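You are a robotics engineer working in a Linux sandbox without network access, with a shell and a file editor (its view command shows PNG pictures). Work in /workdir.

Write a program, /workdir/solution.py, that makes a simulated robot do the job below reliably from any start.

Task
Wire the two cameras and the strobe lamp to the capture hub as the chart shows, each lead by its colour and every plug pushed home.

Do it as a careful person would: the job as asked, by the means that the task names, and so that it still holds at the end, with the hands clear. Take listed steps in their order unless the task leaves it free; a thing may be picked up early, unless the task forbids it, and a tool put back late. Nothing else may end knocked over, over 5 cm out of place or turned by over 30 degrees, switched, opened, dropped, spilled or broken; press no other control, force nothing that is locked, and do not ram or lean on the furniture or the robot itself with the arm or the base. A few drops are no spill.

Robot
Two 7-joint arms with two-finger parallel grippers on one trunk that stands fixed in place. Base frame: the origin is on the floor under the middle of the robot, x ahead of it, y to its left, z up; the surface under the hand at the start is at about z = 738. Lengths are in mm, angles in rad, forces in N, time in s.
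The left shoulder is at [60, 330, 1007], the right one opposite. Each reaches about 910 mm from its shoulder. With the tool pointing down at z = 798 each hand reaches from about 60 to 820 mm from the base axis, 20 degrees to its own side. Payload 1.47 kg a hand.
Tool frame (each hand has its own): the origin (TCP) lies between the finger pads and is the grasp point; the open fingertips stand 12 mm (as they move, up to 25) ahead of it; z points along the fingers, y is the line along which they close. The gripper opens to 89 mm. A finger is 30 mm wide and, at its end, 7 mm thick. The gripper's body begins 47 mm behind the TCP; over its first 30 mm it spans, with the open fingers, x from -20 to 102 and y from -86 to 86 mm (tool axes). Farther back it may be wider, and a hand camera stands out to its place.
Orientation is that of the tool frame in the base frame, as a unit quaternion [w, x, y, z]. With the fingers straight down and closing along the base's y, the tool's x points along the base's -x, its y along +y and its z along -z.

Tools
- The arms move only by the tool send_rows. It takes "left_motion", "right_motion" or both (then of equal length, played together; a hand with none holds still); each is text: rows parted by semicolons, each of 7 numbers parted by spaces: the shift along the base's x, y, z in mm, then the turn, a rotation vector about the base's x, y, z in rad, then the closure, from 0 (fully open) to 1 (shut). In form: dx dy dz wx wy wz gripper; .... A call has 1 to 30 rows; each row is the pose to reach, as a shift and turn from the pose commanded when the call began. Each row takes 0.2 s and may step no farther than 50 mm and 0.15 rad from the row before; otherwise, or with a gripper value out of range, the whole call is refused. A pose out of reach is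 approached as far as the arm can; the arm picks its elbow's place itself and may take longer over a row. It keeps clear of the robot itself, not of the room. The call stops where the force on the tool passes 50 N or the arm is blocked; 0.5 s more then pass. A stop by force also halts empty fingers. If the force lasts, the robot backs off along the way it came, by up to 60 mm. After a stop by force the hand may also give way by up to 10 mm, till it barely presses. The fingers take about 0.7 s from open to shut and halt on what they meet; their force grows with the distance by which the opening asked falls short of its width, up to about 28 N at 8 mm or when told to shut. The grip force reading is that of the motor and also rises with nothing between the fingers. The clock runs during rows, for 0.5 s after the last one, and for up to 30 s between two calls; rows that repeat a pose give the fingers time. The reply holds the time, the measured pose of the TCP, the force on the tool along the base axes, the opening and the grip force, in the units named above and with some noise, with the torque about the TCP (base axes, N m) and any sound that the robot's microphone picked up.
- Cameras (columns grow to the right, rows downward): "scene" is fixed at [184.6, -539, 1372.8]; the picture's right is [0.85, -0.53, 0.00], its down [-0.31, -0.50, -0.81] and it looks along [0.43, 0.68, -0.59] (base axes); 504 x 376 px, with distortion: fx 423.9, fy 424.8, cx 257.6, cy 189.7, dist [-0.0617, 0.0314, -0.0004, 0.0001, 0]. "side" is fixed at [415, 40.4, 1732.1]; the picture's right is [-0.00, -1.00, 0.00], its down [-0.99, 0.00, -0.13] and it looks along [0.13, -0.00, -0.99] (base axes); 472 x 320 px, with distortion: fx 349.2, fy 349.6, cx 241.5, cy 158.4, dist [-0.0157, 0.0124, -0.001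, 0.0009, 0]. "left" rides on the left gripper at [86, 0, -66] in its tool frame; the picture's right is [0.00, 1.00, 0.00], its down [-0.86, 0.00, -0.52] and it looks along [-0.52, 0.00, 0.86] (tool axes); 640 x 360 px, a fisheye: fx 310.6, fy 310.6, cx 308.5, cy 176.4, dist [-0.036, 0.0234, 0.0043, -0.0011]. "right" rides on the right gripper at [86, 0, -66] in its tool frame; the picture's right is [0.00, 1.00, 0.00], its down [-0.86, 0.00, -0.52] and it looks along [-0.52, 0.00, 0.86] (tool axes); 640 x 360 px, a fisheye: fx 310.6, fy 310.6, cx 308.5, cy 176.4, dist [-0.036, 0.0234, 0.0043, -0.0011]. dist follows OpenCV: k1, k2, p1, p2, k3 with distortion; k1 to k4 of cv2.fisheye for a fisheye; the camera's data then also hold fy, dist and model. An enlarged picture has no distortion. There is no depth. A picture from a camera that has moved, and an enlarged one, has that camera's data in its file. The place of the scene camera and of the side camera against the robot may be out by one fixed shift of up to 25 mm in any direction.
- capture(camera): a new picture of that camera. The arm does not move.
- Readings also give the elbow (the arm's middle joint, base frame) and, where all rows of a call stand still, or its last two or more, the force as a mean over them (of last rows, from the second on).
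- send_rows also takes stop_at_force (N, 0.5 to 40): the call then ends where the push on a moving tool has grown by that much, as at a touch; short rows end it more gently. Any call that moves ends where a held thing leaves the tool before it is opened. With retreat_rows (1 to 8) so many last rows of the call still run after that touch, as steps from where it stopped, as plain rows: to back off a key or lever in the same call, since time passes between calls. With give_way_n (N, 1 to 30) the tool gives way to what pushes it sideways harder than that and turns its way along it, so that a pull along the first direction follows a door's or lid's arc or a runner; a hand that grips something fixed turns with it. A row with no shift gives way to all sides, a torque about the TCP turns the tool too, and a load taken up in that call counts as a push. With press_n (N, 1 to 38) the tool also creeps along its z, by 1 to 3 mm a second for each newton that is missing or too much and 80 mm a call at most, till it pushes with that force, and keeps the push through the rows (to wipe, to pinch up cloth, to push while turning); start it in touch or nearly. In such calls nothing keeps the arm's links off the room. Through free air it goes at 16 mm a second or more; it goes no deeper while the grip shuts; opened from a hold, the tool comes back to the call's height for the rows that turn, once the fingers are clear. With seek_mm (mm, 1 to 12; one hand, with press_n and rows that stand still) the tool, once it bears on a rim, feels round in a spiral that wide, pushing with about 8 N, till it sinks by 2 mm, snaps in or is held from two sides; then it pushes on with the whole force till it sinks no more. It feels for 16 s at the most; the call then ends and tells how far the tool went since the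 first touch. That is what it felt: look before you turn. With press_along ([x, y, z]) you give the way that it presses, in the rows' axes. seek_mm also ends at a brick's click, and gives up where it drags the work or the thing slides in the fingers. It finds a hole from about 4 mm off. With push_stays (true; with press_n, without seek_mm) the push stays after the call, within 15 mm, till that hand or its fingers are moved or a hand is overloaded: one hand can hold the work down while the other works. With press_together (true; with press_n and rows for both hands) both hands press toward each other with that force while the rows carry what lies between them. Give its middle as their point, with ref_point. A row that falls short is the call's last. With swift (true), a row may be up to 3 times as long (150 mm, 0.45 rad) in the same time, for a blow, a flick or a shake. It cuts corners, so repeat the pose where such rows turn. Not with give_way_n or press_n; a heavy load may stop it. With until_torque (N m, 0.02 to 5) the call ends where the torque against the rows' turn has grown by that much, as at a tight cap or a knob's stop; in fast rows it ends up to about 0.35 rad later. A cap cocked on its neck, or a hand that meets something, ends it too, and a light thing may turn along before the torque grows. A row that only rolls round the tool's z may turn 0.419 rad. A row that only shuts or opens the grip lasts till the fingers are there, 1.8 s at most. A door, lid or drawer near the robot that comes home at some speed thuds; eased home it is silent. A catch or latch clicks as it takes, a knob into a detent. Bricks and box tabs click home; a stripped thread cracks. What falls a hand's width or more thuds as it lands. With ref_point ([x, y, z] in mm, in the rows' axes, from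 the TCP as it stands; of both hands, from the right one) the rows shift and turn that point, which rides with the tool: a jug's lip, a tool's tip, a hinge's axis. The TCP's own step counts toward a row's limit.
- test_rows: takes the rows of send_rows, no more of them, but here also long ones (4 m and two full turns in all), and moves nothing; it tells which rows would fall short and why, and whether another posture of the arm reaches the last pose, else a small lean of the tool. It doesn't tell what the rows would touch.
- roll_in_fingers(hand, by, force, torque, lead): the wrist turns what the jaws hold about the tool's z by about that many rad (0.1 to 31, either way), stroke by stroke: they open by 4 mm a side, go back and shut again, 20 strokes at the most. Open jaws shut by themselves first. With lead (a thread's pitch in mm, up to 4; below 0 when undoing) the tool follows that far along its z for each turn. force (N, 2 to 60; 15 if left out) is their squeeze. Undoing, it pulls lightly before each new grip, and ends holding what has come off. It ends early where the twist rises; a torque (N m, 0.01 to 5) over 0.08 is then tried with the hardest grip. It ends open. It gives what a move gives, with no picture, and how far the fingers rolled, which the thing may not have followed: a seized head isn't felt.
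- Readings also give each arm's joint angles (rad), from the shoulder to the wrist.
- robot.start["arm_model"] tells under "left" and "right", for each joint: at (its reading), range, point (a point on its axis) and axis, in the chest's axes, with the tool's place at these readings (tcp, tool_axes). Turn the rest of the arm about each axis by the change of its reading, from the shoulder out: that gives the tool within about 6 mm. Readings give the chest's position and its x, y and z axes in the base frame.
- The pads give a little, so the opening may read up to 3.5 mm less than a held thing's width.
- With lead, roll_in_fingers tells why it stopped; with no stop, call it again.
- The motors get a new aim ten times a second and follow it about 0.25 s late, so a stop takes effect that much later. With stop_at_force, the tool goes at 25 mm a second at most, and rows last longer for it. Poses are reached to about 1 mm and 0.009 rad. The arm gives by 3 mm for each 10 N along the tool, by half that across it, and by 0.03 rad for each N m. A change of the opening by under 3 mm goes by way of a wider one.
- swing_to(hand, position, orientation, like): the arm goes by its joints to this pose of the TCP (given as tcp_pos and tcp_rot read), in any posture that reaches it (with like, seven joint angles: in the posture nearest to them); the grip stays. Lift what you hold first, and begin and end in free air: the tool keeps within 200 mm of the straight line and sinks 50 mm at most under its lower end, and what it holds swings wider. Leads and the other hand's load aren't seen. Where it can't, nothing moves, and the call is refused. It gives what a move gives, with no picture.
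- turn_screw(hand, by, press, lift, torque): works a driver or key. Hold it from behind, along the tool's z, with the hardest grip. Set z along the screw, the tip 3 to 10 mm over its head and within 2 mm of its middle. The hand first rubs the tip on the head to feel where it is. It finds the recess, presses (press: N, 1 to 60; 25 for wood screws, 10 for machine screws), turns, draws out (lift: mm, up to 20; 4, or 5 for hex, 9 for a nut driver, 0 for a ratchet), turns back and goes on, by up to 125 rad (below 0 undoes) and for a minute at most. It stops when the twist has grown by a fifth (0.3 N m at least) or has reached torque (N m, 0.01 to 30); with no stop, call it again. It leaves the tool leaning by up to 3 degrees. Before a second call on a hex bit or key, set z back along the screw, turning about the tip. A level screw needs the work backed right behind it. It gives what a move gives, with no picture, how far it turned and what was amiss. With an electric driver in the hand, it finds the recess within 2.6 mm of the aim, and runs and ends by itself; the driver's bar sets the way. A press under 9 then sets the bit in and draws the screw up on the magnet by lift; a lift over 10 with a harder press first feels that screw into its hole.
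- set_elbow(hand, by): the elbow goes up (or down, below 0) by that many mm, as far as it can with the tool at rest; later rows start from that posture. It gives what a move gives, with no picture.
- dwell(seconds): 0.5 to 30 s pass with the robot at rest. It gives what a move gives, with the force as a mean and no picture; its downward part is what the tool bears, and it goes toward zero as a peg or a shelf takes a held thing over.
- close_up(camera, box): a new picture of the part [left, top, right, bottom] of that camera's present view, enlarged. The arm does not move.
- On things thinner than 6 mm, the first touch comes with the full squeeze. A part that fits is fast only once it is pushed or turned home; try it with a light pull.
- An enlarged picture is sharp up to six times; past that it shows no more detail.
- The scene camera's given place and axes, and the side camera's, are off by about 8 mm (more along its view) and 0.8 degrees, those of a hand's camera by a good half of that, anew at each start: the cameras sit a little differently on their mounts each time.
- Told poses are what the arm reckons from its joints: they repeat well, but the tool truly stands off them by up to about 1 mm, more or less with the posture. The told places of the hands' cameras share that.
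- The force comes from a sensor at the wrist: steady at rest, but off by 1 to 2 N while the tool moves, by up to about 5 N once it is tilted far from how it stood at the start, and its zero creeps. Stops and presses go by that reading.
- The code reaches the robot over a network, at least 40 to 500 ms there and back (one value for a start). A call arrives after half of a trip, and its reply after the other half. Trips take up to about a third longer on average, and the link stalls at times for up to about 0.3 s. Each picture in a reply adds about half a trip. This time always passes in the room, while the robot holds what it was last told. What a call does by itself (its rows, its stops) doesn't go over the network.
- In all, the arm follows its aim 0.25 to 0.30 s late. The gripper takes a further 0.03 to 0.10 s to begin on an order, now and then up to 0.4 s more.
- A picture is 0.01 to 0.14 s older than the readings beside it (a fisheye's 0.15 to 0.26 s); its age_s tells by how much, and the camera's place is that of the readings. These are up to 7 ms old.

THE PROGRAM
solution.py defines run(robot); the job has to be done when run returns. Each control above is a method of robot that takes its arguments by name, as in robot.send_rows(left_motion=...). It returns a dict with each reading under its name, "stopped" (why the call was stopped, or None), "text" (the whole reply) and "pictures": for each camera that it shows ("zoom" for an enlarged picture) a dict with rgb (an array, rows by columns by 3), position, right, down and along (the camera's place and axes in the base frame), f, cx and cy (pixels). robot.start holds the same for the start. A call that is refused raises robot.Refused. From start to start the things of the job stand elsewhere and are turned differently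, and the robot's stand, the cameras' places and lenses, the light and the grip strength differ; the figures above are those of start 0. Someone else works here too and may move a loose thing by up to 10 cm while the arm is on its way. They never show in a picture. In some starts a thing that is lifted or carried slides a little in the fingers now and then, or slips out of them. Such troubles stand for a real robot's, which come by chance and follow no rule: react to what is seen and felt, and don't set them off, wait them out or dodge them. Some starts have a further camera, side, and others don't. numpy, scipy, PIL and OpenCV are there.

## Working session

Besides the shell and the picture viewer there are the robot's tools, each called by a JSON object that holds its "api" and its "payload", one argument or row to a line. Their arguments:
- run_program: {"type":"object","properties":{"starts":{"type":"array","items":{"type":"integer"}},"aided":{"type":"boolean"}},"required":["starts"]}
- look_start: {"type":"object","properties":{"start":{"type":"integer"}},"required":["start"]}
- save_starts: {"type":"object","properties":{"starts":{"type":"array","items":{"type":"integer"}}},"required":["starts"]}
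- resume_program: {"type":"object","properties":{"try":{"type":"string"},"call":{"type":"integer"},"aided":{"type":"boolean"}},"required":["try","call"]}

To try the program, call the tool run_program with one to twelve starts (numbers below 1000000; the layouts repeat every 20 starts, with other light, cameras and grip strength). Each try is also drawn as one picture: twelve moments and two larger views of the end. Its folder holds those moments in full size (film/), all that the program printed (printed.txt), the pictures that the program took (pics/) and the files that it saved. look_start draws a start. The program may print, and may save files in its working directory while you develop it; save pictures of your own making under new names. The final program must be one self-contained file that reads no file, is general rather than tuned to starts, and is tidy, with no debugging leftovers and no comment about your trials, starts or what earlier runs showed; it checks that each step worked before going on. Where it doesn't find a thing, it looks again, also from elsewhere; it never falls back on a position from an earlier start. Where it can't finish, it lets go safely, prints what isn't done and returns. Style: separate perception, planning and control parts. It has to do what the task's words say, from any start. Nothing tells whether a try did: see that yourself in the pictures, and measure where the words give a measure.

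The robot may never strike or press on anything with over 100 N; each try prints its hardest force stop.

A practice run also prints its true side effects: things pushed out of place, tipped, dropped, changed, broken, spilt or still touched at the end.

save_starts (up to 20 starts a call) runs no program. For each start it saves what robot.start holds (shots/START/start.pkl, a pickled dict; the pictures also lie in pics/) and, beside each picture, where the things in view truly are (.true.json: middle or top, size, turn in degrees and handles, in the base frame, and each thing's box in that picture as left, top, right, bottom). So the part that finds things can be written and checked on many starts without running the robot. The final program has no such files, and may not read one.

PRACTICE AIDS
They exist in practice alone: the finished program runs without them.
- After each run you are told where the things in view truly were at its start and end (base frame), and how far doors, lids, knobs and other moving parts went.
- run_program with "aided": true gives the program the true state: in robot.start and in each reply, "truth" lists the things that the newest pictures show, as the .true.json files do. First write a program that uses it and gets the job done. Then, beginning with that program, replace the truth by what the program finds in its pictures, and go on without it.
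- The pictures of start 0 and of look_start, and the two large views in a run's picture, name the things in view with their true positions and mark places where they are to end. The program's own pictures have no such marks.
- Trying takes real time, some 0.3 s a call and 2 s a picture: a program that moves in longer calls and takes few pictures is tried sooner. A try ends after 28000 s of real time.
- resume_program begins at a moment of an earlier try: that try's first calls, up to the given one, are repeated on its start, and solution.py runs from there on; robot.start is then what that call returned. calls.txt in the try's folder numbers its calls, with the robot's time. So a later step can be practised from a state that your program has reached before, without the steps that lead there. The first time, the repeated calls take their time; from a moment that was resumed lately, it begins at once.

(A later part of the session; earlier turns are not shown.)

View /workdir/tmp/scene0.png

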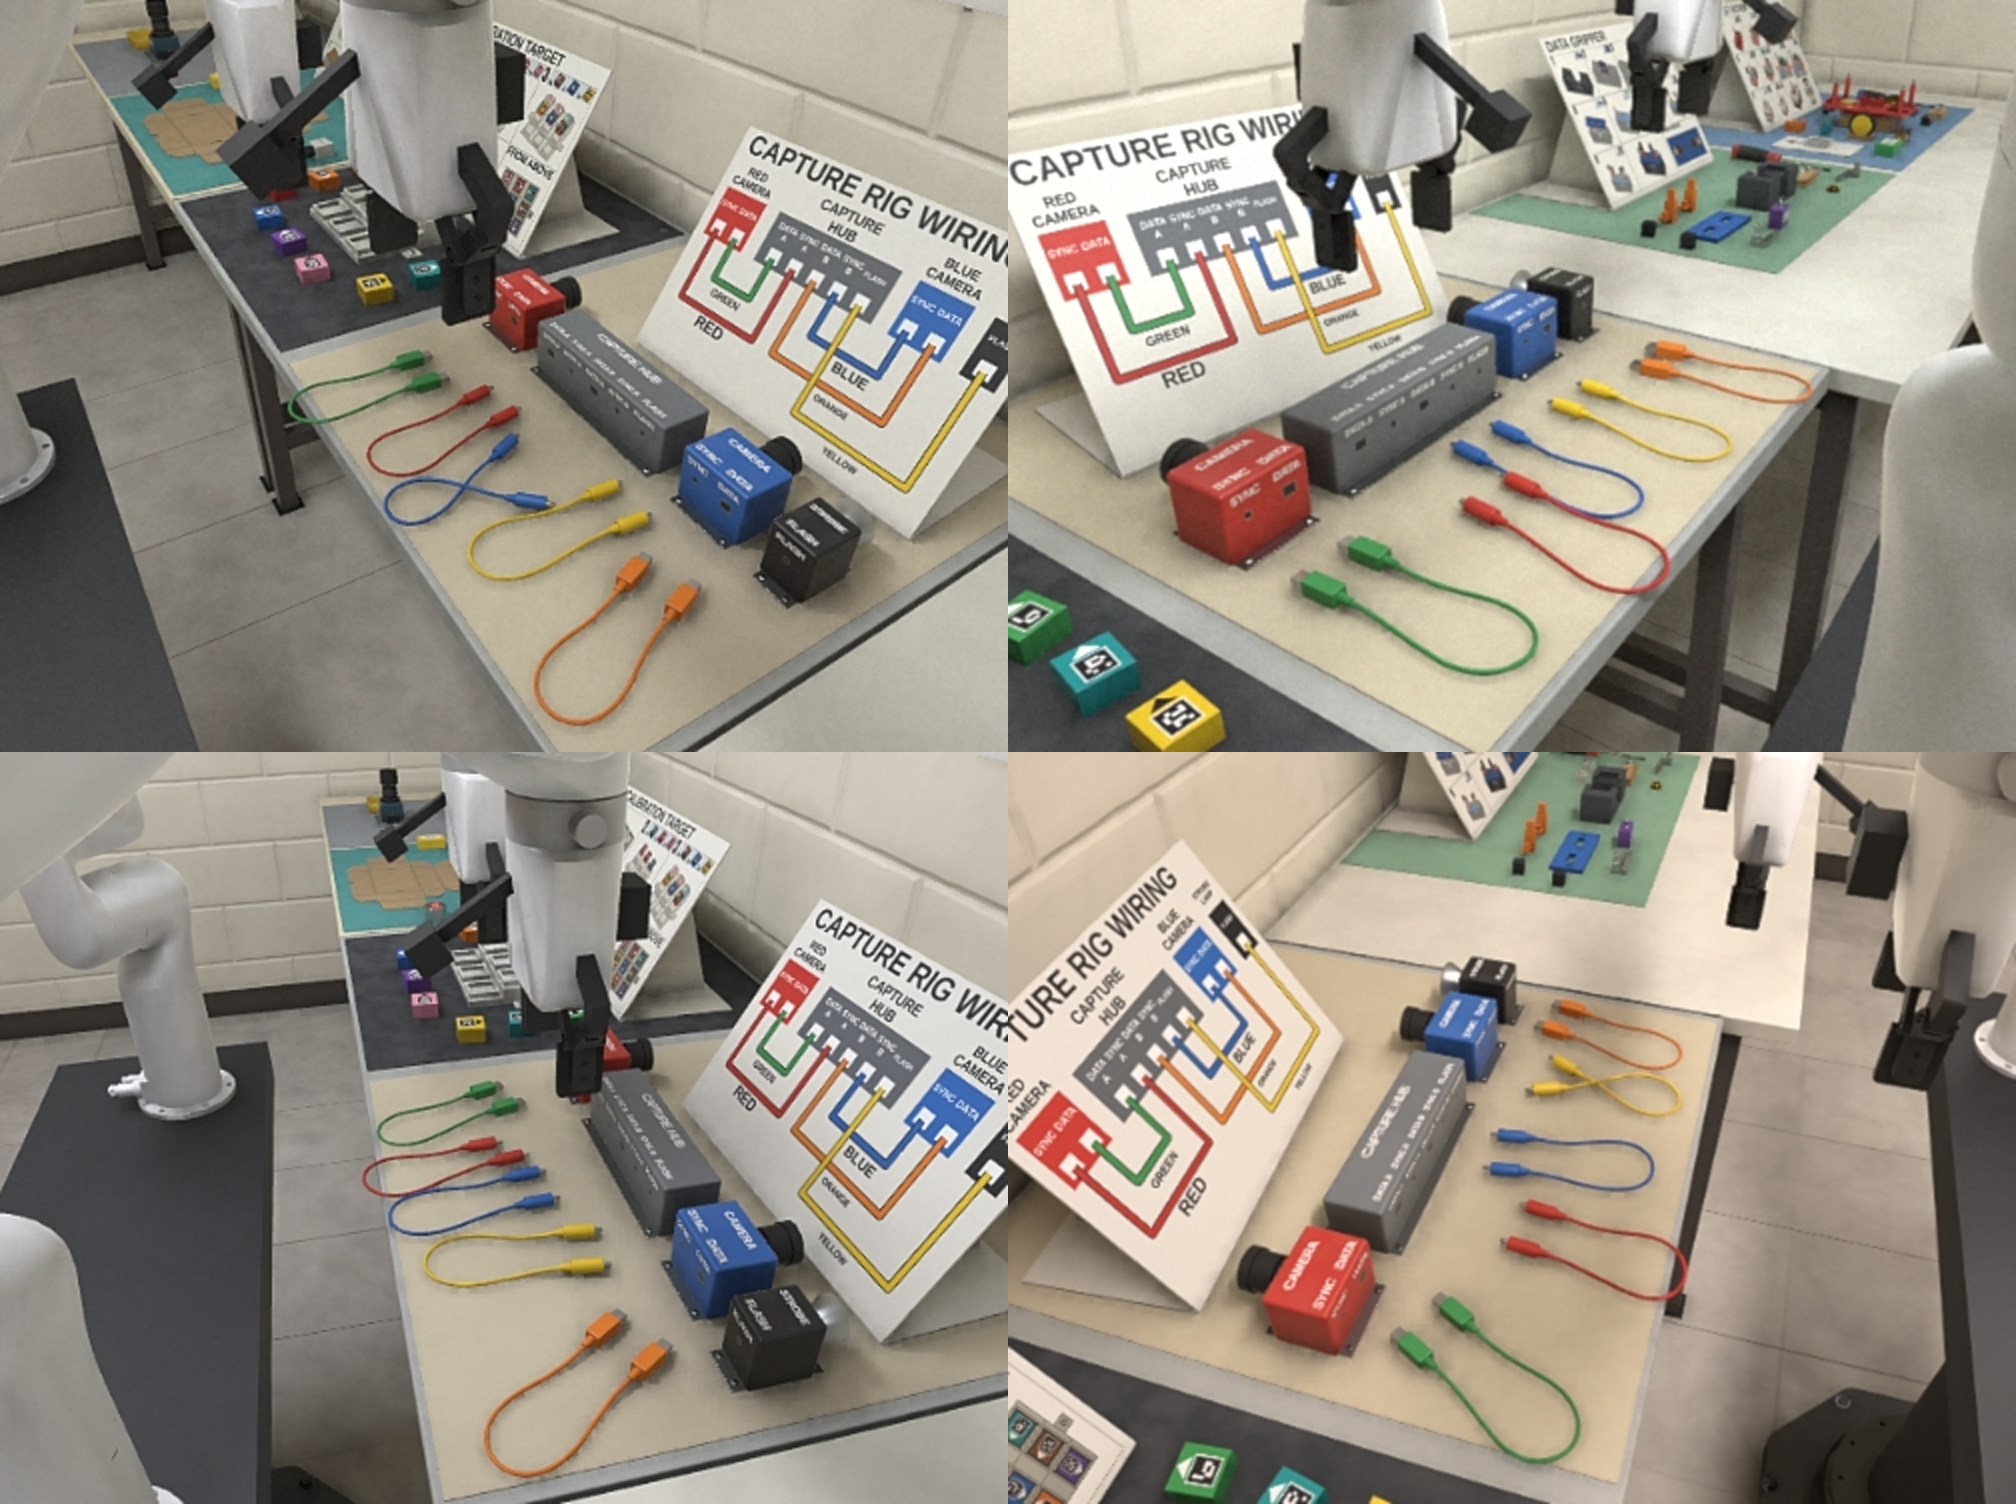

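View /workdir/tmp/scene1.png

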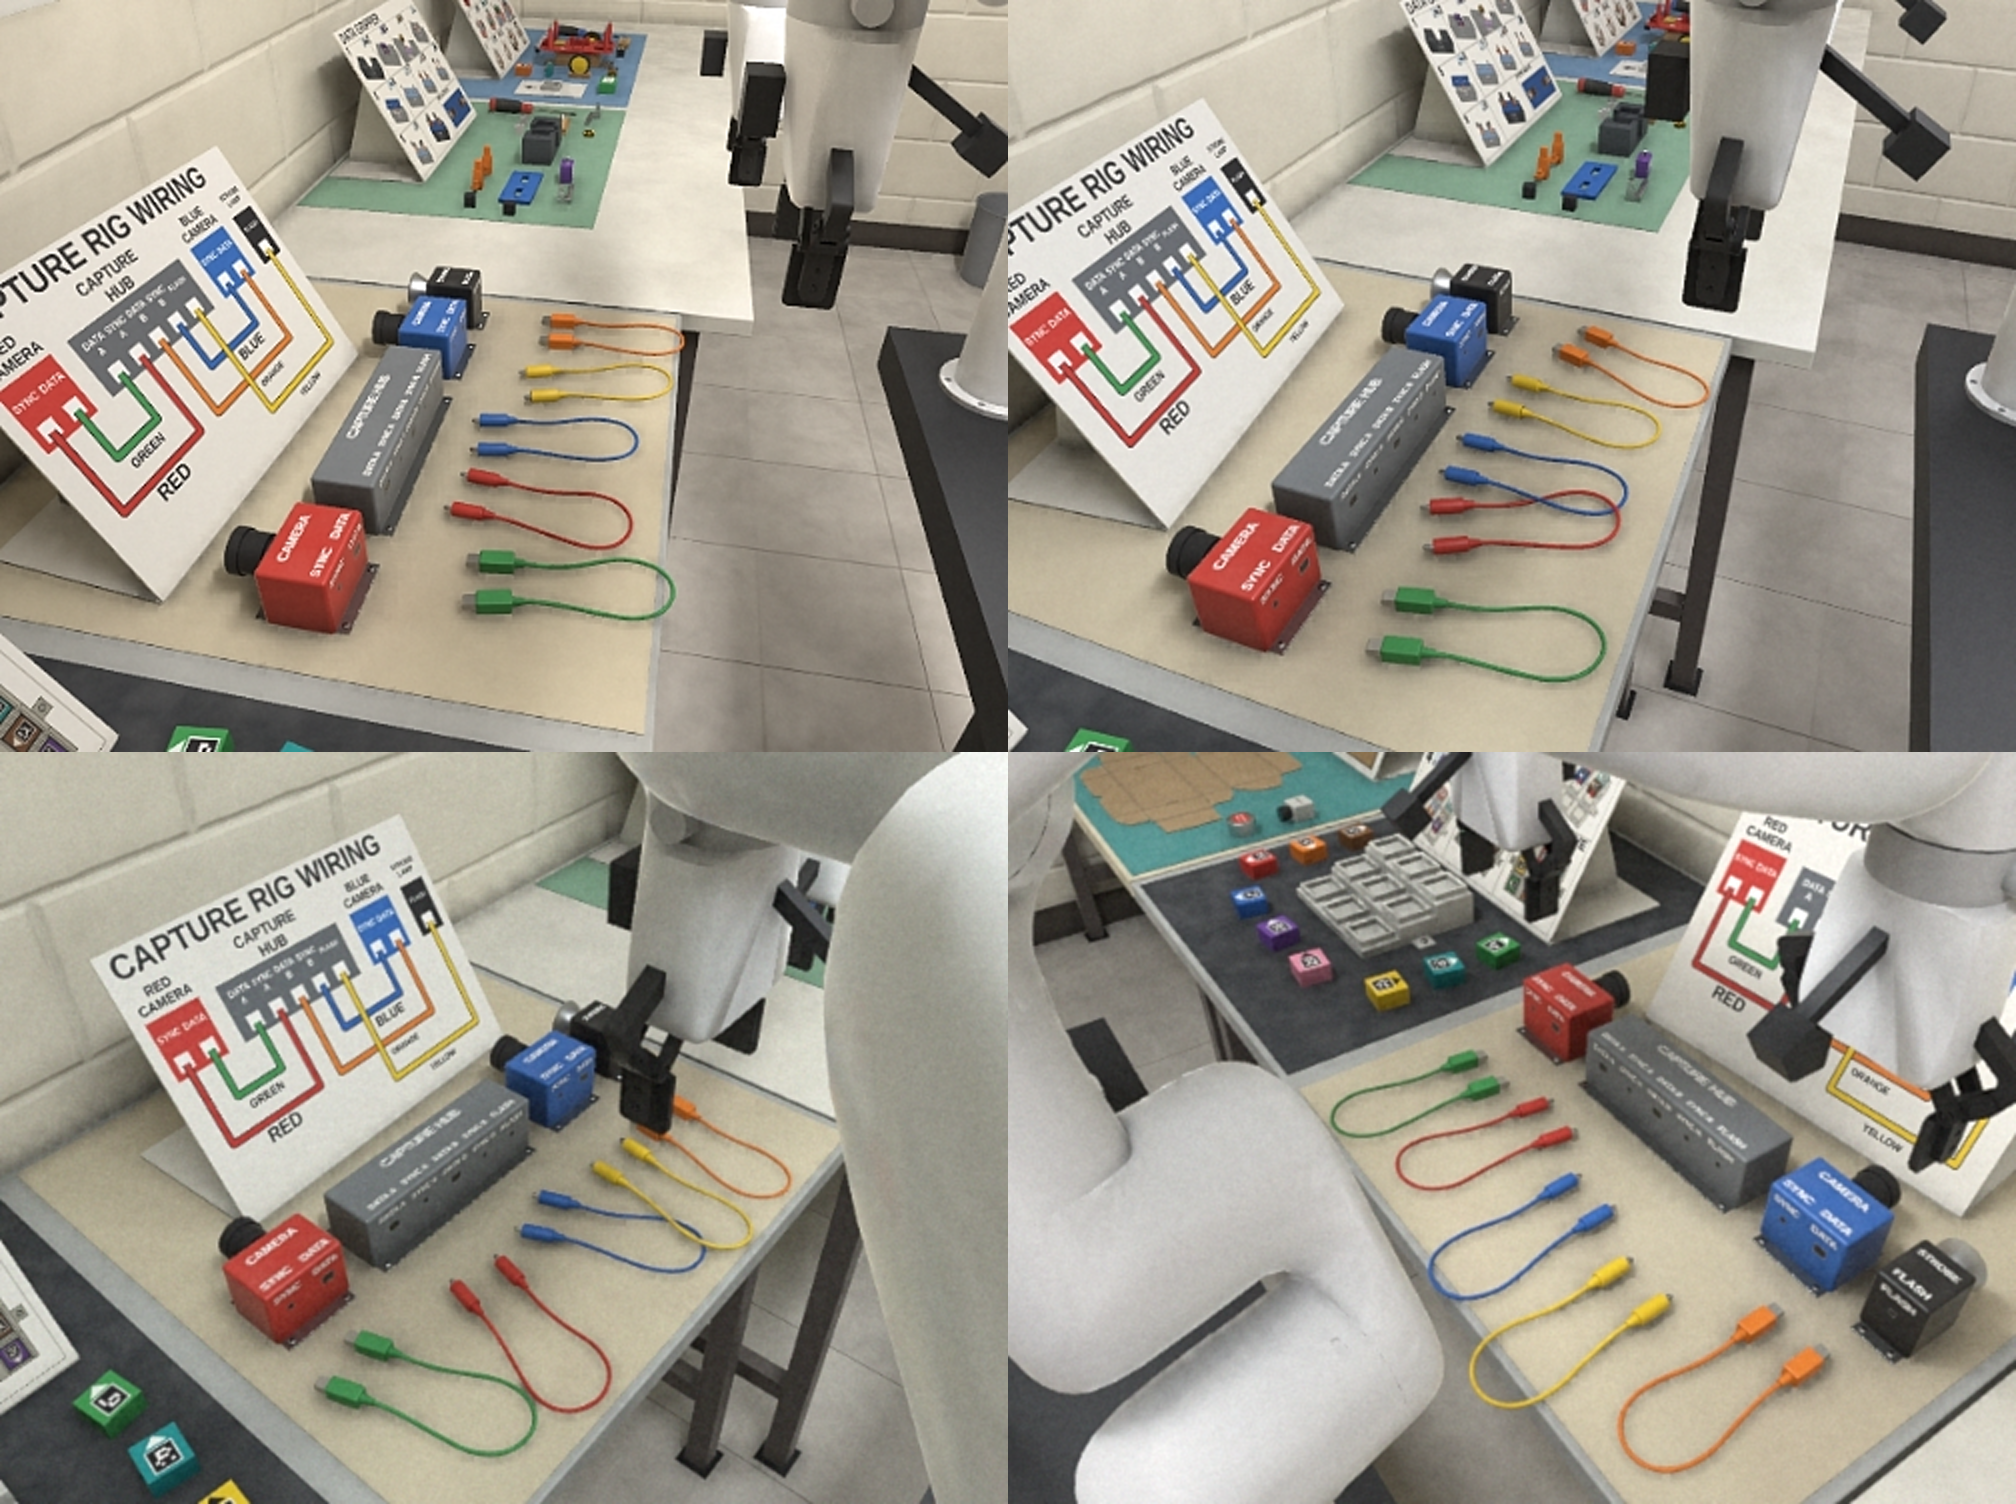

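```bash
cd /workdir; python3 -c "
import cv2,numpy as np
ims=[cv2.imread(f'shots/{i}/pics/000_scene.png') for i in range(8,20)]
print([i.shape for i in ims])
cv2.imwrite(f'tmp/sceneA.png',np.vstack([np.hstack(ims[k*4:k*4+4]) for k in range(3)]))
import json
for s in range(20):
    th={}
    for c in ['scene','side','left','right']:
        for t in json.load(open(f'shots/{s}/pics/000_{c}.true.json'))['things']:
            th[(t['name'],tuple(t['centre']))]=t
    print(s,' | '.join(f\"{t['name'][0]} {int(t['centre'][0])},{int(t['centre'][1])},{int(t['centre'][2])} {int(t['yaw'])}/{t['tilt']}\" for t in sorted(th.values(),key=lambda t:-t['centre'][1]) if 'plug' in t['name']), set(t['name'] for t in th.values() if 'plug' not in t['name'] and 'lead' not in t['name']))
"
```

```text
[(376, 504, 3), (376, 504, 3), (376, 504, 3), (376, 504, 3), (376, 504, 3), (376, 504, 3), (376, 504, 3), (376, 504, 3), (376, 504, 3), (376, 504, 3), (376, 504, 3), (376, 504, 3)]
0 g 534,279,747 -94/90 | g 530,227,747 -94/90 | r 568,175,747 -82/90 | r 576,124,747 -82/90 | b 549,77,748 113/91 | b 528,-8,747 47/90 | y 600,-32,747 -94/90 | y 597,-84,747 -95/90 | o 559,-137,747 -70/90 | o 576,-186,747 -70/90 {'marker block'}
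1 g 486,304,747 -88/90 | g 488,252,747 -88/90 | r 447,157,747 -97/90 | r 441,106,747 -97/90 | b 510,87,747 -99/90 | b 503,36,747 -99/90 | y 480,-37,747 -94/90 | y 476,-89,747 -94/90 | o 449,-166,747 -82/90 | o 456,-218,747 -82/90 {'marker block'}
2 g 449,236,747 -74/90 | g 468,189,747 -76/90 | r 422,113,747 -89/90 | r 447,79,747 -82/90 | b 458,43,747 -86/90 | b 459,-8,747 -87/90 | y 488,-66,747 -98/90 | y 481,-117,747 -98/90 | o 471,-201,747 -58/90 | o 499,-245,747 -58/90 {'marker block'}
3 g 654,295,747 -116/90 | g 631,248,747 -116/90 | r 591,156,747 -95/90 | r 587,104,747 -95/90 | b 640,60,747 -81/90 | b 648,9,747 -81/90 | y 633,-79,747 112/90 | y 621,-126,748 65/93 | o 653,-191,747 -101/90 | o 643,-242,747 -101/90 set()
4 g 593,112,747 -77/90 | g 600,65,747 -82/90 | r 641,5,747 -93/90 | r 637,-46,747 -94/90 | b 638,-94,747 -79/90 | b 647,-145,747 -79/90 | y 599,-203,747 -73/90 | y 614,-252,747 -73/90 | o 599,-325,747 -84/90 | o 604,-377,747 -84/90 set()
5 g 567,232,747 -76/90 | g 579,181,747 -76/90 | r 575,111,747 -62/90 | r 600,66,747 -64/90 | b 603,22,748 -89/88 | b 607,-33,747 -88/90 | y 599,-98,747 -92/90 | y 597,-150,747 -92/90 | o 566,-223,747 -109/90 | o 549,-272,747 -109/90 set()
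6 g 583,266,747 -71/90 | g 599,217,747 -71/90 | r 574,122,747 -104/90 | r 562,72,747 -104/90 | b 572,16,747 -66/90 | b 588,-32,747 -68/90 | y 569,-99,748 -94/89 | y 566,-150,747 -98/90 | o 576,-191,747 -97/90 | o 570,-243,747 -97/90 set()
7 g 472,142,747 -97/90 | g 466,90,747 -97/90 | r 490,36,747 -98/90 | r 483,-16,747 -98/90 | b 447,-75,747 -87/90 | b 450,-126,747 -87/90 | y 422,-185,747 -88/90 | y 424,-236,747 -88/90 | o 490,-298,747 -89/90 | o 491,-350,747 -89/90 {'marker block'}
8 g 523,214,747 -115/90 | g 501,167,747 -115/90 | r 525,112,747 -60/90 | r 550,66,747 -61/90 | b 505,3,748 -94/89 | b 501,-49,747 -98/90 | y 532,-93,747 -98/90 | y 525,-144,747 -98/90 | o 561,-200,747 -99/90 | o 552,-252,747 -99/90 {'marker block'}
9 g 455,255,747 -70/90 | g 470,205,747 -71/90 | r 484,133,747 -104/90 | r 476,81,747 -104/90 | b 457,27,747 -79/90 | b 467,-24,747 -79/90 | y 437,-68,747 -89/90 | y 438,-120,747 -89/90 | o 453,-191,747 -75/90 | o 466,-241,747 -75/90 {'wiring chart'}
10 g 518,275,747 -102/90 | g 507,225,747 -102/90 | r 533,179,747 -81/90 | r 541,128,747 -81/90 | b 506,48,747 -89/90 | b 507,-3,747 -89/90 | y 553,-54,747 -101/90 | y 543,-105,747 -101/90 | o 504,-151,747 -95/90 | o 500,-203,747 -95/90 {'marker block'}
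11 g 578,242,747 -69/90 | g 598,194,747 -69/90 | r 578,127,747 -88/90 | r 578,75,747 -89/90 | b 557,13,747 -85/90 | b 561,-39,747 -85/90 | y 597,-85,747 -80/90 | y 606,-136,747 -80/90 | o 582,-221,747 -66/90 | o 603,-268,747 -66/90 {'marker block'}
12 g 593,215,747 -94/90 | g 589,163,747 -94/90 | r 541,99,748 107/94 | r 540,49,747 61/90 | b 608,-22,747 -87/90 | b 605,-72,747 -92/90 | y 593,-116,747 -72/90 | y 609,-165,747 -72/90 | o 586,-265,748 -118/90 | o 560,-311,747 -119/90 {'marker block'}
13 g 507,277,747 -100/90 | g 498,225,747 -100/90 | r 551,176,747 -110/90 | r 533,127,747 -110/90 | b 530,84,747 -82/90 | b 538,33,747 -82/90 | y 509,-35,747 -93/90 | y 507,-87,747 -93/90 | o 513,-149,747 -81/90 | o 522,-200,747 -81/90 {'marker block'}
14 g 523,265,747 -100/90 | g 514,213,747 -100/90 | r 561,154,747 -102/90 | r 551,104,747 -102/90 | b 513,54,747 -97/90 | b 506,3,747 -99/90 | y 569,-49,747 -111/90 | y 550,-97,747 -111/90 | o 524,-182,747 -111/90 | o 506,-231,747 -111/90 {'marker block'}
15 g 569,244,747 -103/90 | g 557,193,747 -103/90 | r 544,101,747 -87/90 | r 546,50,747 -87/90 | b 559,2,747 -84/90 | b 548,-48,747 -79/90 | y 589,-107,747 -104/90 | y 577,-147,747 -103/90 | o 579,-224,747 -94/90 | o 575,-276,747 -94/90 {'marker block'}
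16 g 547,113,747 -68/90 | g 566,64,747 -68/90 | r 522,5,748 -87/89 | r 523,-37,747 -88/90 | b 547,-81,747 -82/90 | b 542,-135,747 -83/90 | y 494,-186,747 -109/90 | y 506,-232,747 -101/90 | o 489,-308,747 -103/90 | o 478,-359,747 -103/90 {'marker block'}
17 g 604,274,747 -113/90 | g 584,226,747 -113/90 | r 575,175,747 -98/90 | r 568,123,747 -98/90 | b 592,80,747 -93/90 | b 590,29,747 -93/90 | y 525,-28,747 -71/90 | y 541,-77,747 -71/90 | o 559,-164,747 -81/90 | o 567,-215,747 -81/90 {'marker block'}
18 g 639,154,747 -71/90 | g 655,105,747 -71/90 | r 677,58,749 -116/85 | r 640,-3,748 -126/90 | b 610,-45,747 -94/90 | b 607,-97,747 -94/90 | y 626,-138,747 -96/90 | y 621,-189,747 -96/90 | o 585,-231,747 -97/90 | o 579,-283,747 -97/90 set()
19 g 563,163,747 -91/90 | g 562,111,747 -91/90 | r 559,39,747 -96/90 | r 554,-13,747 -96/90 | b 539,-63,747 -75/90 | b 553,-112,747 -75/90 | y 544,-197,747 -74/90 | y 542,-263,747 -81/90 | o 514,-314,747 -111/90 | o 497,-362,747 -111/90 {'marker block'}
```

View /workdir/tmp/sceneA.png

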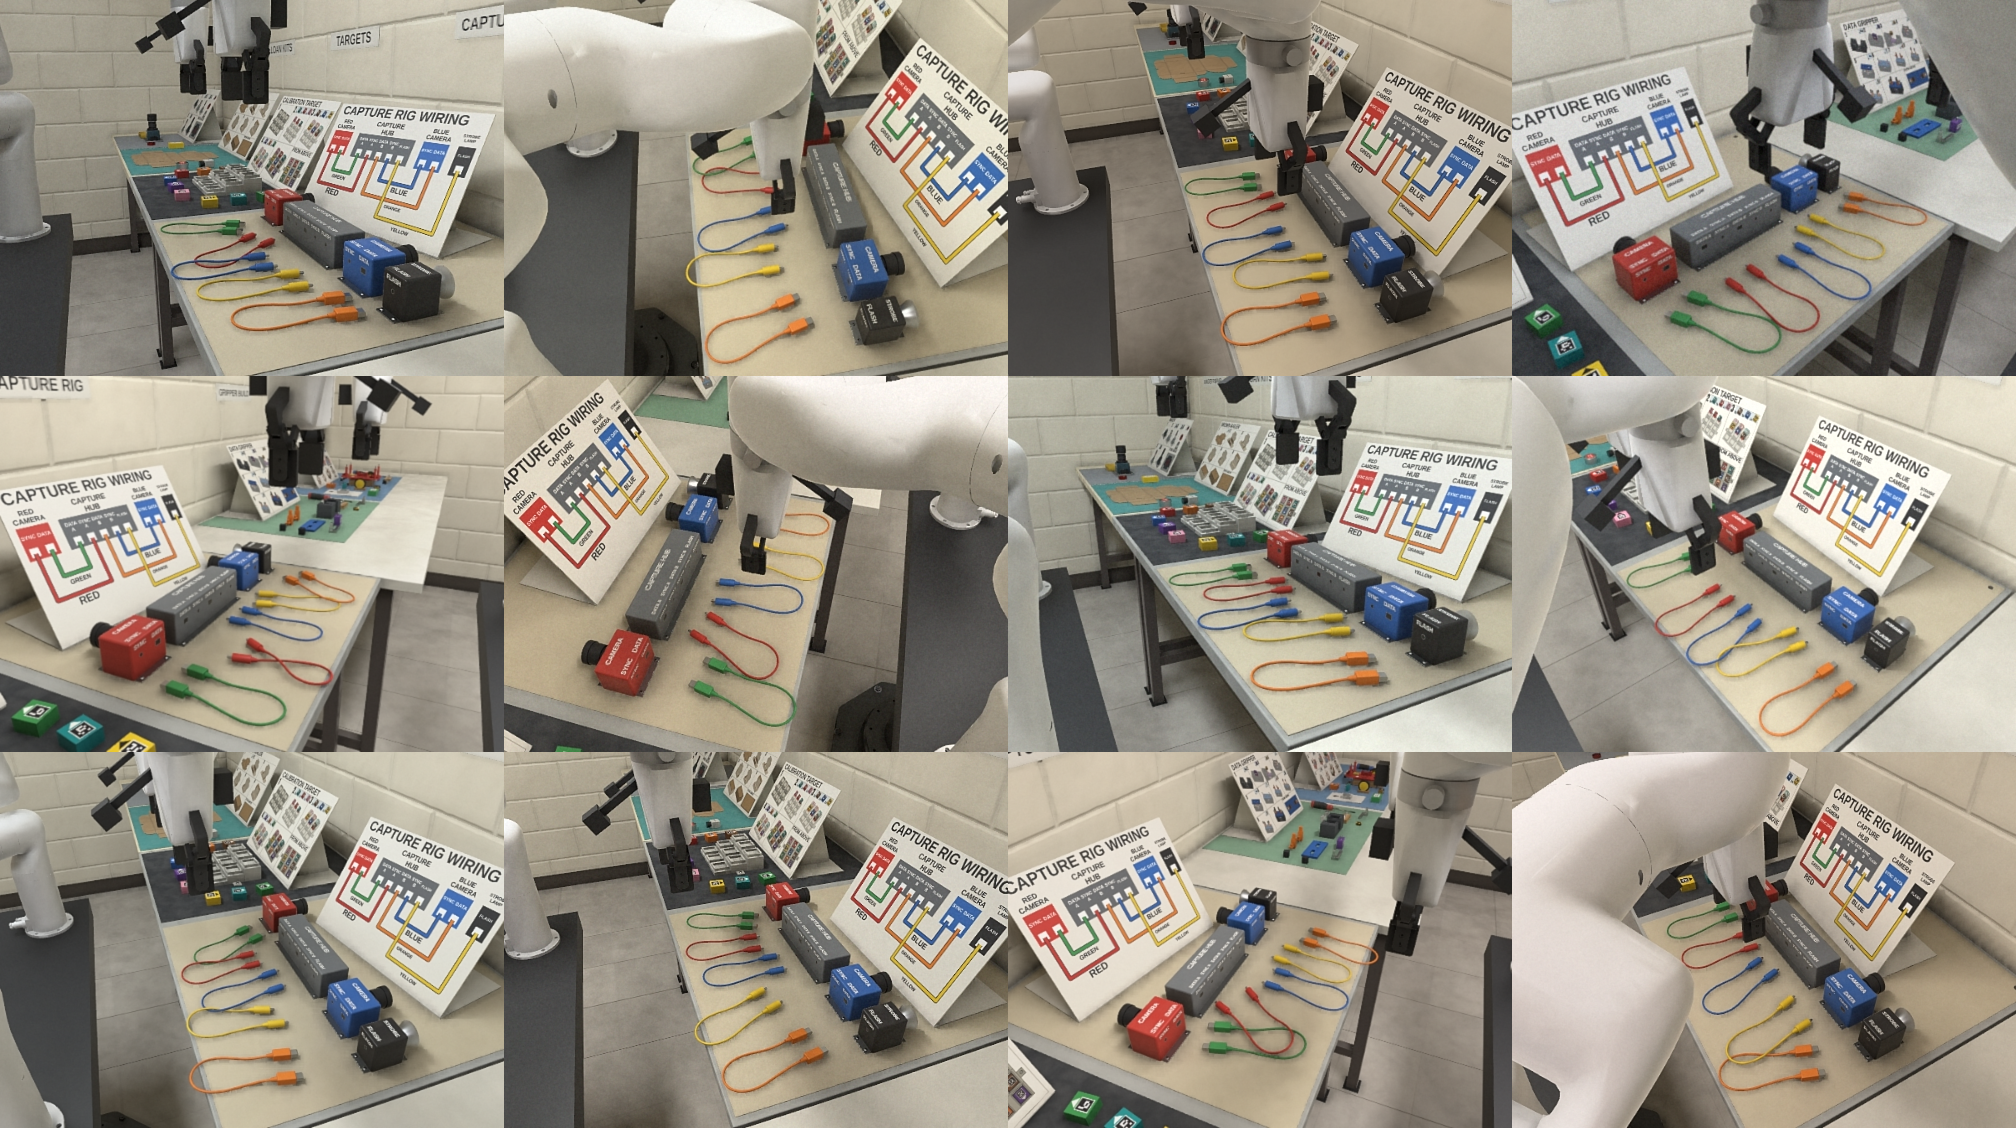

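```bash
cd /workdir; cat > solution.py <<'EOF'
import numpy as np, time, pickle, os
from scipy.spatial.transform import Rotation as Rot
DOWN = np.diag([-1.,1,-1])
def tool(yaw=0,pitch=0):
    return Rot.from_euler('z',yaw).as_matrix()@Rot.from_euler('y',-pitch).as_matrix()@DOWN
class Arm:
    def __init__(s,robot,hand):
        s.r=robot; s.h=hand; s.last=robot.start; s.g=0
    def pose(s):
        q=s.last[s.h+'_tcp_rot']
        return np.array(s.last[s.h+'_tcp_pos']),Rot.from_quat([*q[1:],q[0]]).as_matrix()
    def move(s,p,R,g=None,**kw):
        p0,R0=s.pose(); d=np.array(p)-p0; w=Rot.from_matrix(R@R0.T).as_rotvec()
        if g is not None: s.g=g
        n=int(max(np.linalg.norm(d)/40,np.linalg.norm(w)/0.13))+1
        rows=';'.join(' '.join('%.4f'%v for v in [*(d*k/n),*(w*k/n),s.g]) for k in range(1,n+1))
        t=time.time()
        s.last=s.r.send_rows(**{s.h+'_motion':rows},**kw)
        print('move',np.round(p,1),'->',s.last[s.h+'_tcp_pos'],s.last['stopped'],list(s.last.get('pictures',{})),'t',s.last['time'],round(time.time()-t,2))
def run(robot):
    print(os.getcwd(), os.listdir('.'))
    print([m for m in dir(robot) if not m.startswith('_')])
    a=Arm(robot,'right')
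    def cu(box):
        t=time.time()
        r=robot.close_up(camera='right',box=box)
        p=r['pictures']['zoom']
        print(box,{k:(v if k!='rgb' else v.shape) for k,v in p.items()},round(time.time()-t,2), r.get('time'))
        return r
    a.move([600,-60,870],tool())
    print(a.last['text']); print(a.last.keys())
    r=robot.capture(camera='right'); print(r['text'], r.keys())
    r=cu([200,90,440,270]); print(r['text'])
    a.move([600,40,840],tool(0,0.45))
    robot.capture(camera='right')
    cu([100,100,340,280]); cu([300,100,540,280])
    a.move([600,-170,840],tool(0,0.45))
    robot.capture(camera='right')
    cu([100,100,340,280]); cu([300,100,540,280])
    a.move([600,-110,830],tool(0,0))
    robot.capture(camera='right')
    cu([100,50,340,230]); cu([300,50,540,230])
    a.move([500,-110,830],tool(0,0),g=0.8)
    a.move([500,-110,830],tool(0,0),g=0.8)
    robot.capture(camera='right')
    cu([200,200,420,360])
    robot.close_up(camera='scene',box=[130,130,400,330])
EOF
```

```text
(no output)
```

{"api": "run_program", "payload": {
  "starts": [0]
}}

```text
start 0: the program ran to its end; ended at 21 s after 20 calls; force stops 0; side effects: none; picture: runs/003_start0/film.png
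truly, at the start (base frame, mm): red lead middle [475.0, 135.0, 743.0]; red plug middle [568.0, 175.0, 747.0], turned -82.0 degrees; red plug middle [576.0, 124.0, 747.0], turned -82.0 degrees; green lead middle [432.0, 259.0, 743.0]; green plug middle [534.0, 279.0, 747.0], turned -94.0 degrees; green plug middle [530.0, 227.0, 747.0], turned -94.0 degrees; blue lead middle [457.0, 49.0, 747.0]; blue plug middle [549.0, 77.0, 748.0], turned 113.0 degrees; blue plug middle [528.0, -8.0, 747.0], turned 47.0 degrees; orange lead middle [474.0, -195.0, 743.0]; orange plug middle [559.0, -137.0, 747.0], turned -70.0 degrees; orange plug middle [576.0, -186.0, 747.0], turned -70.0 degrees; yellow lead middle [501.0, -51.0, 743.0]; yellow plug middle [600.0, -32.0, 747.0], turned -94.0 degrees; yellow plug middle [597.0, -84.0, 747.0], turned -95.0 degrees; marker block middle [564.0, 455.0, 752.0], turned -96.0 degrees
truly, at the end (base frame, mm): red lead middle [475.0, 135.0, 743.0]; red plug middle [568.0, 175.0, 747.0], turned -82.0 degrees; red plug middle [576.0, 124.0, 747.0], turned -82.0 degrees; green lead middle [432.0, 259.0, 743.0]; green plug middle [534.0, 279.0, 747.0], turned -94.0 degrees; green plug middle [530.0, 227.0, 747.0], turned -94.0 degrees; blue lead middle [457.0, 49.0, 747.0]; blue plug middle [549.0, 77.0, 748.0], turned 113.0 degrees; blue plug middle [528.0, -8.0, 747.0], turned 47.0 degrees; orange lead middle [474.0, -195.0, 743.0]; orange plug middle [559.0, -137.0, 747.0], turned -70.0 degrees; orange plug middle [576.0, -186.0, 747.0], turned -70.0 degrees; yellow lead middle [501.0, -51.0, 743.0]; yellow plug middle [600.0, -32.0, 747.0], turned -94.0 degrees; yellow plug middle [597.0, -84.0, 747.0], turned -95.0 degrees; marker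 block middle [564.0, 455.0, 752.0], turned -96.0 degrees
, -0.0013, -0.8555]), 'f': 753.1, 'cx': 285.5, 'cy': 309.4, 'age_s': 0.191, 'rgb': (640, 640, 3)} 1.34 None
2.42 times; it has an f, cx and cy of its own
move [600  40 840] -> [600.7, 38.9, 838.7] None [] t 6.8 1.43
[100, 100, 340, 280] {'position': array([493.6,  38.5, 860. ]), 'right': array([0.0017, 1.    , 0.001 ]), 'down': array([ 0.5448, -0.0018,  0.8386]), 'along': array([ 0.8386, -0.0009, -0.5448]), 'f': 669.7, 'cx': 568.6, 'cy': 280.4, 'age_s': 0.202, 'rgb': (640, 640, 3)} 1.51 None
[300, 100, 540, 280] {'position': array([493.6,  38.5, 860. ]), 'right': array([1.7e-03, 1.0e+00, 9.0e-04]), 'down': array([ 0.5448, -0.0017,  0.8385]), 'along': array([ 0.8385, -0.0009, -0.5448]), 'f': 627.2, 'cx': 17.8, 'cy': 280.9, 'age_s': 0.189, 'rgb': (640, 640, 3)} 1.48 None
move [ 600 -170  840] -> [600.1, -168.5, 840.4] None [] t 10.9 1.69
[100, 100, 340, 280] {'position': array([ 493.4, -169.2,  861.7]), 'right': array([1.4e-03, 1.0e+00, 5.0e-04]), 'down': array([ 0.5448, -0.0011,  0.8386]), 'along': array([ 0.8386, -0.001 , -0.5448]), 'f': 669.7, 'cx': 568.6, 'cy': 280.4, 'age_s': 0.186, 'rgb': (640, 640, 3)} 1.62 None
[300, 100, 540, 280] {'position': array([ 493.3, -169.2,  861.7]), 'right': array([1.4e-03, 1.0e+00, 6.0e-04]), 'down': array([ 0.5448, -0.0012,  0.8386]), 'along': array([ 0.8386, -0.0009, -0.5448]), 'f': 627.2, 'cx': 17.8, 'cy': 280.9, 'age_s': 0.177, 'rgb': (640, 640, 3)} 1.44 None
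move [ 600 -110  830] -> [598.9, -110.4, 829.8] None [] t 14.7 1.79
[100, 50, 340, 230] {'position': array([ 512.3, -110.8,  895.6]), 'right': array([ 0.0021,  1.    , -0.0044]), 'down': array([8.566e-01, 5.000e-04, 5.160e-01]), 'along': array([ 0.516 , -0.0049, -0.8566]), 'f': 652.9, 'cx': 569.0, 'cy': 423.7, 'age_s': 0.181, 'rgb': (640, 640, 3)} 1.27 None
[300, 50, 540, 230] {'position': array([ 512.3, -110.8,  895.6]), 'right': array([ 0.0021,  1.    , -0.0045]), 'down': array([8.566e-01, 6.000e-04, 5.159e-01]), 'along': array([ 0.5159, -0.0049, -0.8566]), 'f': 610.6, 'cx': 17.6, 'cy': 422.3, 'age_s': 0.188, 'rgb': (640, 640, 3)} 1.41 None
move [ 500 -110  830] -> [500.3, -110.5, 830.1] None [] t 18.0 1.26
move [ 500 -110  830] -> [500.0, -110.6, 829.9] None [] t 19.0 1.17
[200, 200, 420, 360] {'position': array([ 413.8, -111.3,  896.2]), 'right': array([0.0022, 1.    , 0.0018]), 'down': array([ 0.8583, -0.0028,  0.5132]), 'along': array([ 5.132e-01,  4.000e-04, -8.583e-01]), 'f': 743.4, 'cx': 315.0, 'cy': 24.2, 'age_s': 0.176, 'rgb': (640, 640, 3)} 1.54 None
```

```bash
cd /workdir/runs/003_start0; ls . pics film; head -c 3500 printed.txt; cat calls.txt | cut -c1-200
```

```text
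.:
calls.txt
film
film.png
pics
printed.txt
solution.py

film:
00_0s.png
01_0s.png
02_7s.png
03_7s.png
04_7s.png
05_12s.png
06_12s.png
07_18s.png
08_18s.png
09_18s.png
10_21s.png
11_21s.png

pics:
000_left.json
000_left.png
000_right.json
000_right.png
000_scene.json
000_scene.png
000_side.json
000_side.png
002_right.json
002_right.png
003_zoom.json
003_zoom.png
006_right.json
006_right.png
007_zoom.json
007_zoom.png
008_zoom.json
008_zoom.png
010_right.json
010_right.png
011_zoom.json
011_zoom.png
012_zoom.json
012_zoom.png
015_right.json
015_right.png
016_zoom.json
016_zoom.png
017_zoom.json
017_zoom.png
021_right.json
021_right.png
022_zoom.json
022_zoom.png
023_zoom.json
023_zoom.png
/workdir/runs/003_start0 ['.link', 'solution.py', 'printed.txt', 'pics']
['Refused', 'start']
move [600 -60 870] -> [599.8, -59.9, 870.8] None [] t 3.3 2.16
time: 3.3
left_tcp_pos: [391.0, 248.4, 1049.4]
left_tcp_rot: [0.0, -0.001, 1.0, -0.001]
left_ft_force: [0.2, 0.1, 0.0]
left_torque: [-0.02, 0.02, 0.0]
left_gripper_width: 88.8
left_grip_force: 0.0
left_joint angles: [0.618, -0.497, -0.297, 2.25, -0.141, 1.372, -2.758]
left_elbow: [-8.9, 398.0, 1287.9]
right_tcp_pos: [599.8, -59.9, 870.8]
right_tcp_rot: [0.0, 0.0, 1.0, 0.0]
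right_ft_force: [-0.1, -0.2, -0.3]
right_torque: [0.02, -0.02, 0.0]
right_gripper_width: 88.8
right_grip_force: 0.2
right_joint angles: [0.806, 0.579, -0.431, 1.58, 0.269, 1.042, -2.843]
right_elbow: [215.0, -200.9, 1225.9]
right joints allow a turn about the tool's z of: [6.283, -0.349]
chest position: [0.0, 0.1, 1007.2]
chest axes: [[1.0, 0.0, 0.0], [0.0, 1.0, 0.0], [0.0, 0.0, 1.0]]
dict_keys(['stopped', 'text', 'time', 'left_tcp_pos', 'left_tcp_rot', 'left_ft_force', 'left_torque', 'left_gripper_width', 'left_grip_force', 'left_joint angles', 'left_elbow', 'right_tcp_pos', 'right_tcp_rot', 'right_ft_force', 'right_torque', 'right_gripper_width', 'right_grip_force', 'right_joint angles', 'right_elbow', "right joints allow a turn about the tool's z of", 'chest position', 'chest axes', 'pictures'])
taken dict_keys(['stopped', 'text', 'taken', 'pictures'])
[200, 90, 440, 270] {'position': array([513. , -60.6, 936.8]), 'right': array([ 9.e-04,  1.e+00, -1.e-03]), 'down': array([ 8.555e-01, -2.000e-04,  5.179e-01]), 'along': array([ 0.5179, -0.0013, -0.8555]), 'f': 753.1, 'cx': 285.5, 'cy': 309.4, 'age_s': 0.191, 'rgb': (640, 640, 3)} 1.34 None
2.42 times; it has an f, cx and cy of its own
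move [600  40 840] -> [600.7, 38.9, 838.7] None [] t 6.8 1.43
[100, 100, 340, 280] {'position': array([493.6,  38.5, 860. ]), 'right': array([0.0017, 1.    , 0.001 ]), 'down': array([ 0.5448, -0.0018,  0.8386]), 'along': array([ 0.8386, -0.0009, -0.5448]), 'f': 669.7, 'cx': 568.6, 'cy': 280.4, 'age_s': 0.202, 'rgb': (640, 640, 3)} 1.51 None
[300, 100, 540, 280] {'position': array([493.6,  38.5, 860. ]), 'right': array([1.7e-03, 1.0e+00, 9.0e-04]), 'down': array([ 0.5448, -0.0017,  0.8385]), 'along': array([ 0.8385, -0.0009, -0.5448]), 'f': 627.2, 'cx': 17.8, 'cy': 280.9, 'age_s': 0.189, 'rgb': (640, 640, 3)} 1.48 None
move [ 600 -170  840] -> [600.1, -168.5, 840.4] None [] t 10.9 1.69
[100, 100, 340, 280] {'position': array([ 493.4, -169.2,  861.7]), 'right': array([1.4e-03, 1.0e+00, 5.0e-04]), 'down': array([ 0.5448, -0.0011,  0.8386]), 'along': array([ 0.8386, -0.001 , -0.5448]), 'f': 669.7, 'cx': 568.6, 'cy': 280.4, 'age_s': 0.186, 'rgb': (640, 640, 3)} 1.62 None
[300, 100, 540, 280] {'position': array([ 493.3, -169.2,  861.7]), 'right': array([1.4e-03, 1.0e+00, 6.0e-04]), 'down': array([ 0.5448, -0.0012,  0.8386]), 'along': array([ 0.8386, -0.0009, -0.5448]), 'f': 627.2, 'cx': 17.8, 'cy': 280.9, 'age_s': 0.177, 'rgb': (640, 640, 3)} 1.44 None
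move [ 600 -110  830] -> [598.9, -110.4, 829.8] None [] t 14.7 1.79
[100, 50, 340, 230] {'position': array([ 512.3, -110.8,  895.6]), 'right': array([ 0.0021,  1.    , -0.0044]), 'down': array([8.566e-01, 5.000e-04, 5.160e-01]), 'along': array([ 0.516 , -0.0049, -0.8566]), 'f': 652.9, 'cx': 569.0, 'cy': 423.7, 'age_s': 0.181, 'rgb': (640, 640, 3)} 1.27 None
[300, 50, 540, 230] {'position': array([ 512.3, -110.8,  895.6]), 'right': array([ 0.0021,  1.    , -0.0045]), 'down': array([8.566e-01 3.3 s send_rows
2 3.6 s capture
3 4.1 s close_up
4 6.8 s send_rows
5 7.1 s capture
6 7.6 s close_up
7 8.0 s close_up
8 10.9 s send_rows
9 11.2 s capture
10 11.7 s close_up
11 12.1 s close_up
12 14.7 s send_rows
13 14.9 s capture
14 15.3 s close_up
15 15.9 s close_up
16 18.0 s send_rows
17 19.0 s send_rows
18 19.4 s capture
19 19.9 s close_up
20 20.3 s close_up
```

```bash
cd /workdir; cat > mont.py <<'EOF'
#!/usr/bin/env python3
"""mont.py out cols width files..."""
import sys,cv2,numpy as np,os
out,cols,w=sys.argv[1],int(sys.argv[2]),int(sys.argv[3])
ims=[]
for f in sys.argv[4:]:
    im=cv2.imread(f); s=w/im.shape[1]
    im=cv2.resize(im,None,fx=s,fy=s,interpolation=cv2.INTER_AREA if s<1 else cv2.INTER_CUBIC)[:, :w]
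    cv2.putText(im,'/'.join(f.split('/')[-3::2])[-34:],(3,14),0,0.5,(255,0,255),1); ims.append(im)
rows=[]
for i in range(0,len(ims),cols):
    r=ims[i:i+cols]; h=max(x.shape[0] for x in r)
    c=np.zeros((h,w*cols,3),np.uint8)
    for k,x in enumerate(r): c[:x.shape[0],k*w:k*w+x.shape[1]]=x
    rows.append(c)
cv2.imwrite(out,np.vstack(rows))
EOF
chmod +x mont.py; P=runs/003_start0/pics; ./mont.py tmp/m.png 3 640 $P/002_right.png $P/006_right.png $P/010_right.png $P/003_zoom.png $P/007_zoom.png $P/008_zoom.png;  ./mont.py tmp/m2.png 3 640 $P/011_zoom.png $P/012_zoom.png $P/016_zoom.png $P/015_right.png $P/021_right.png $P/022_zoom.png
```

```text
(no output)
```

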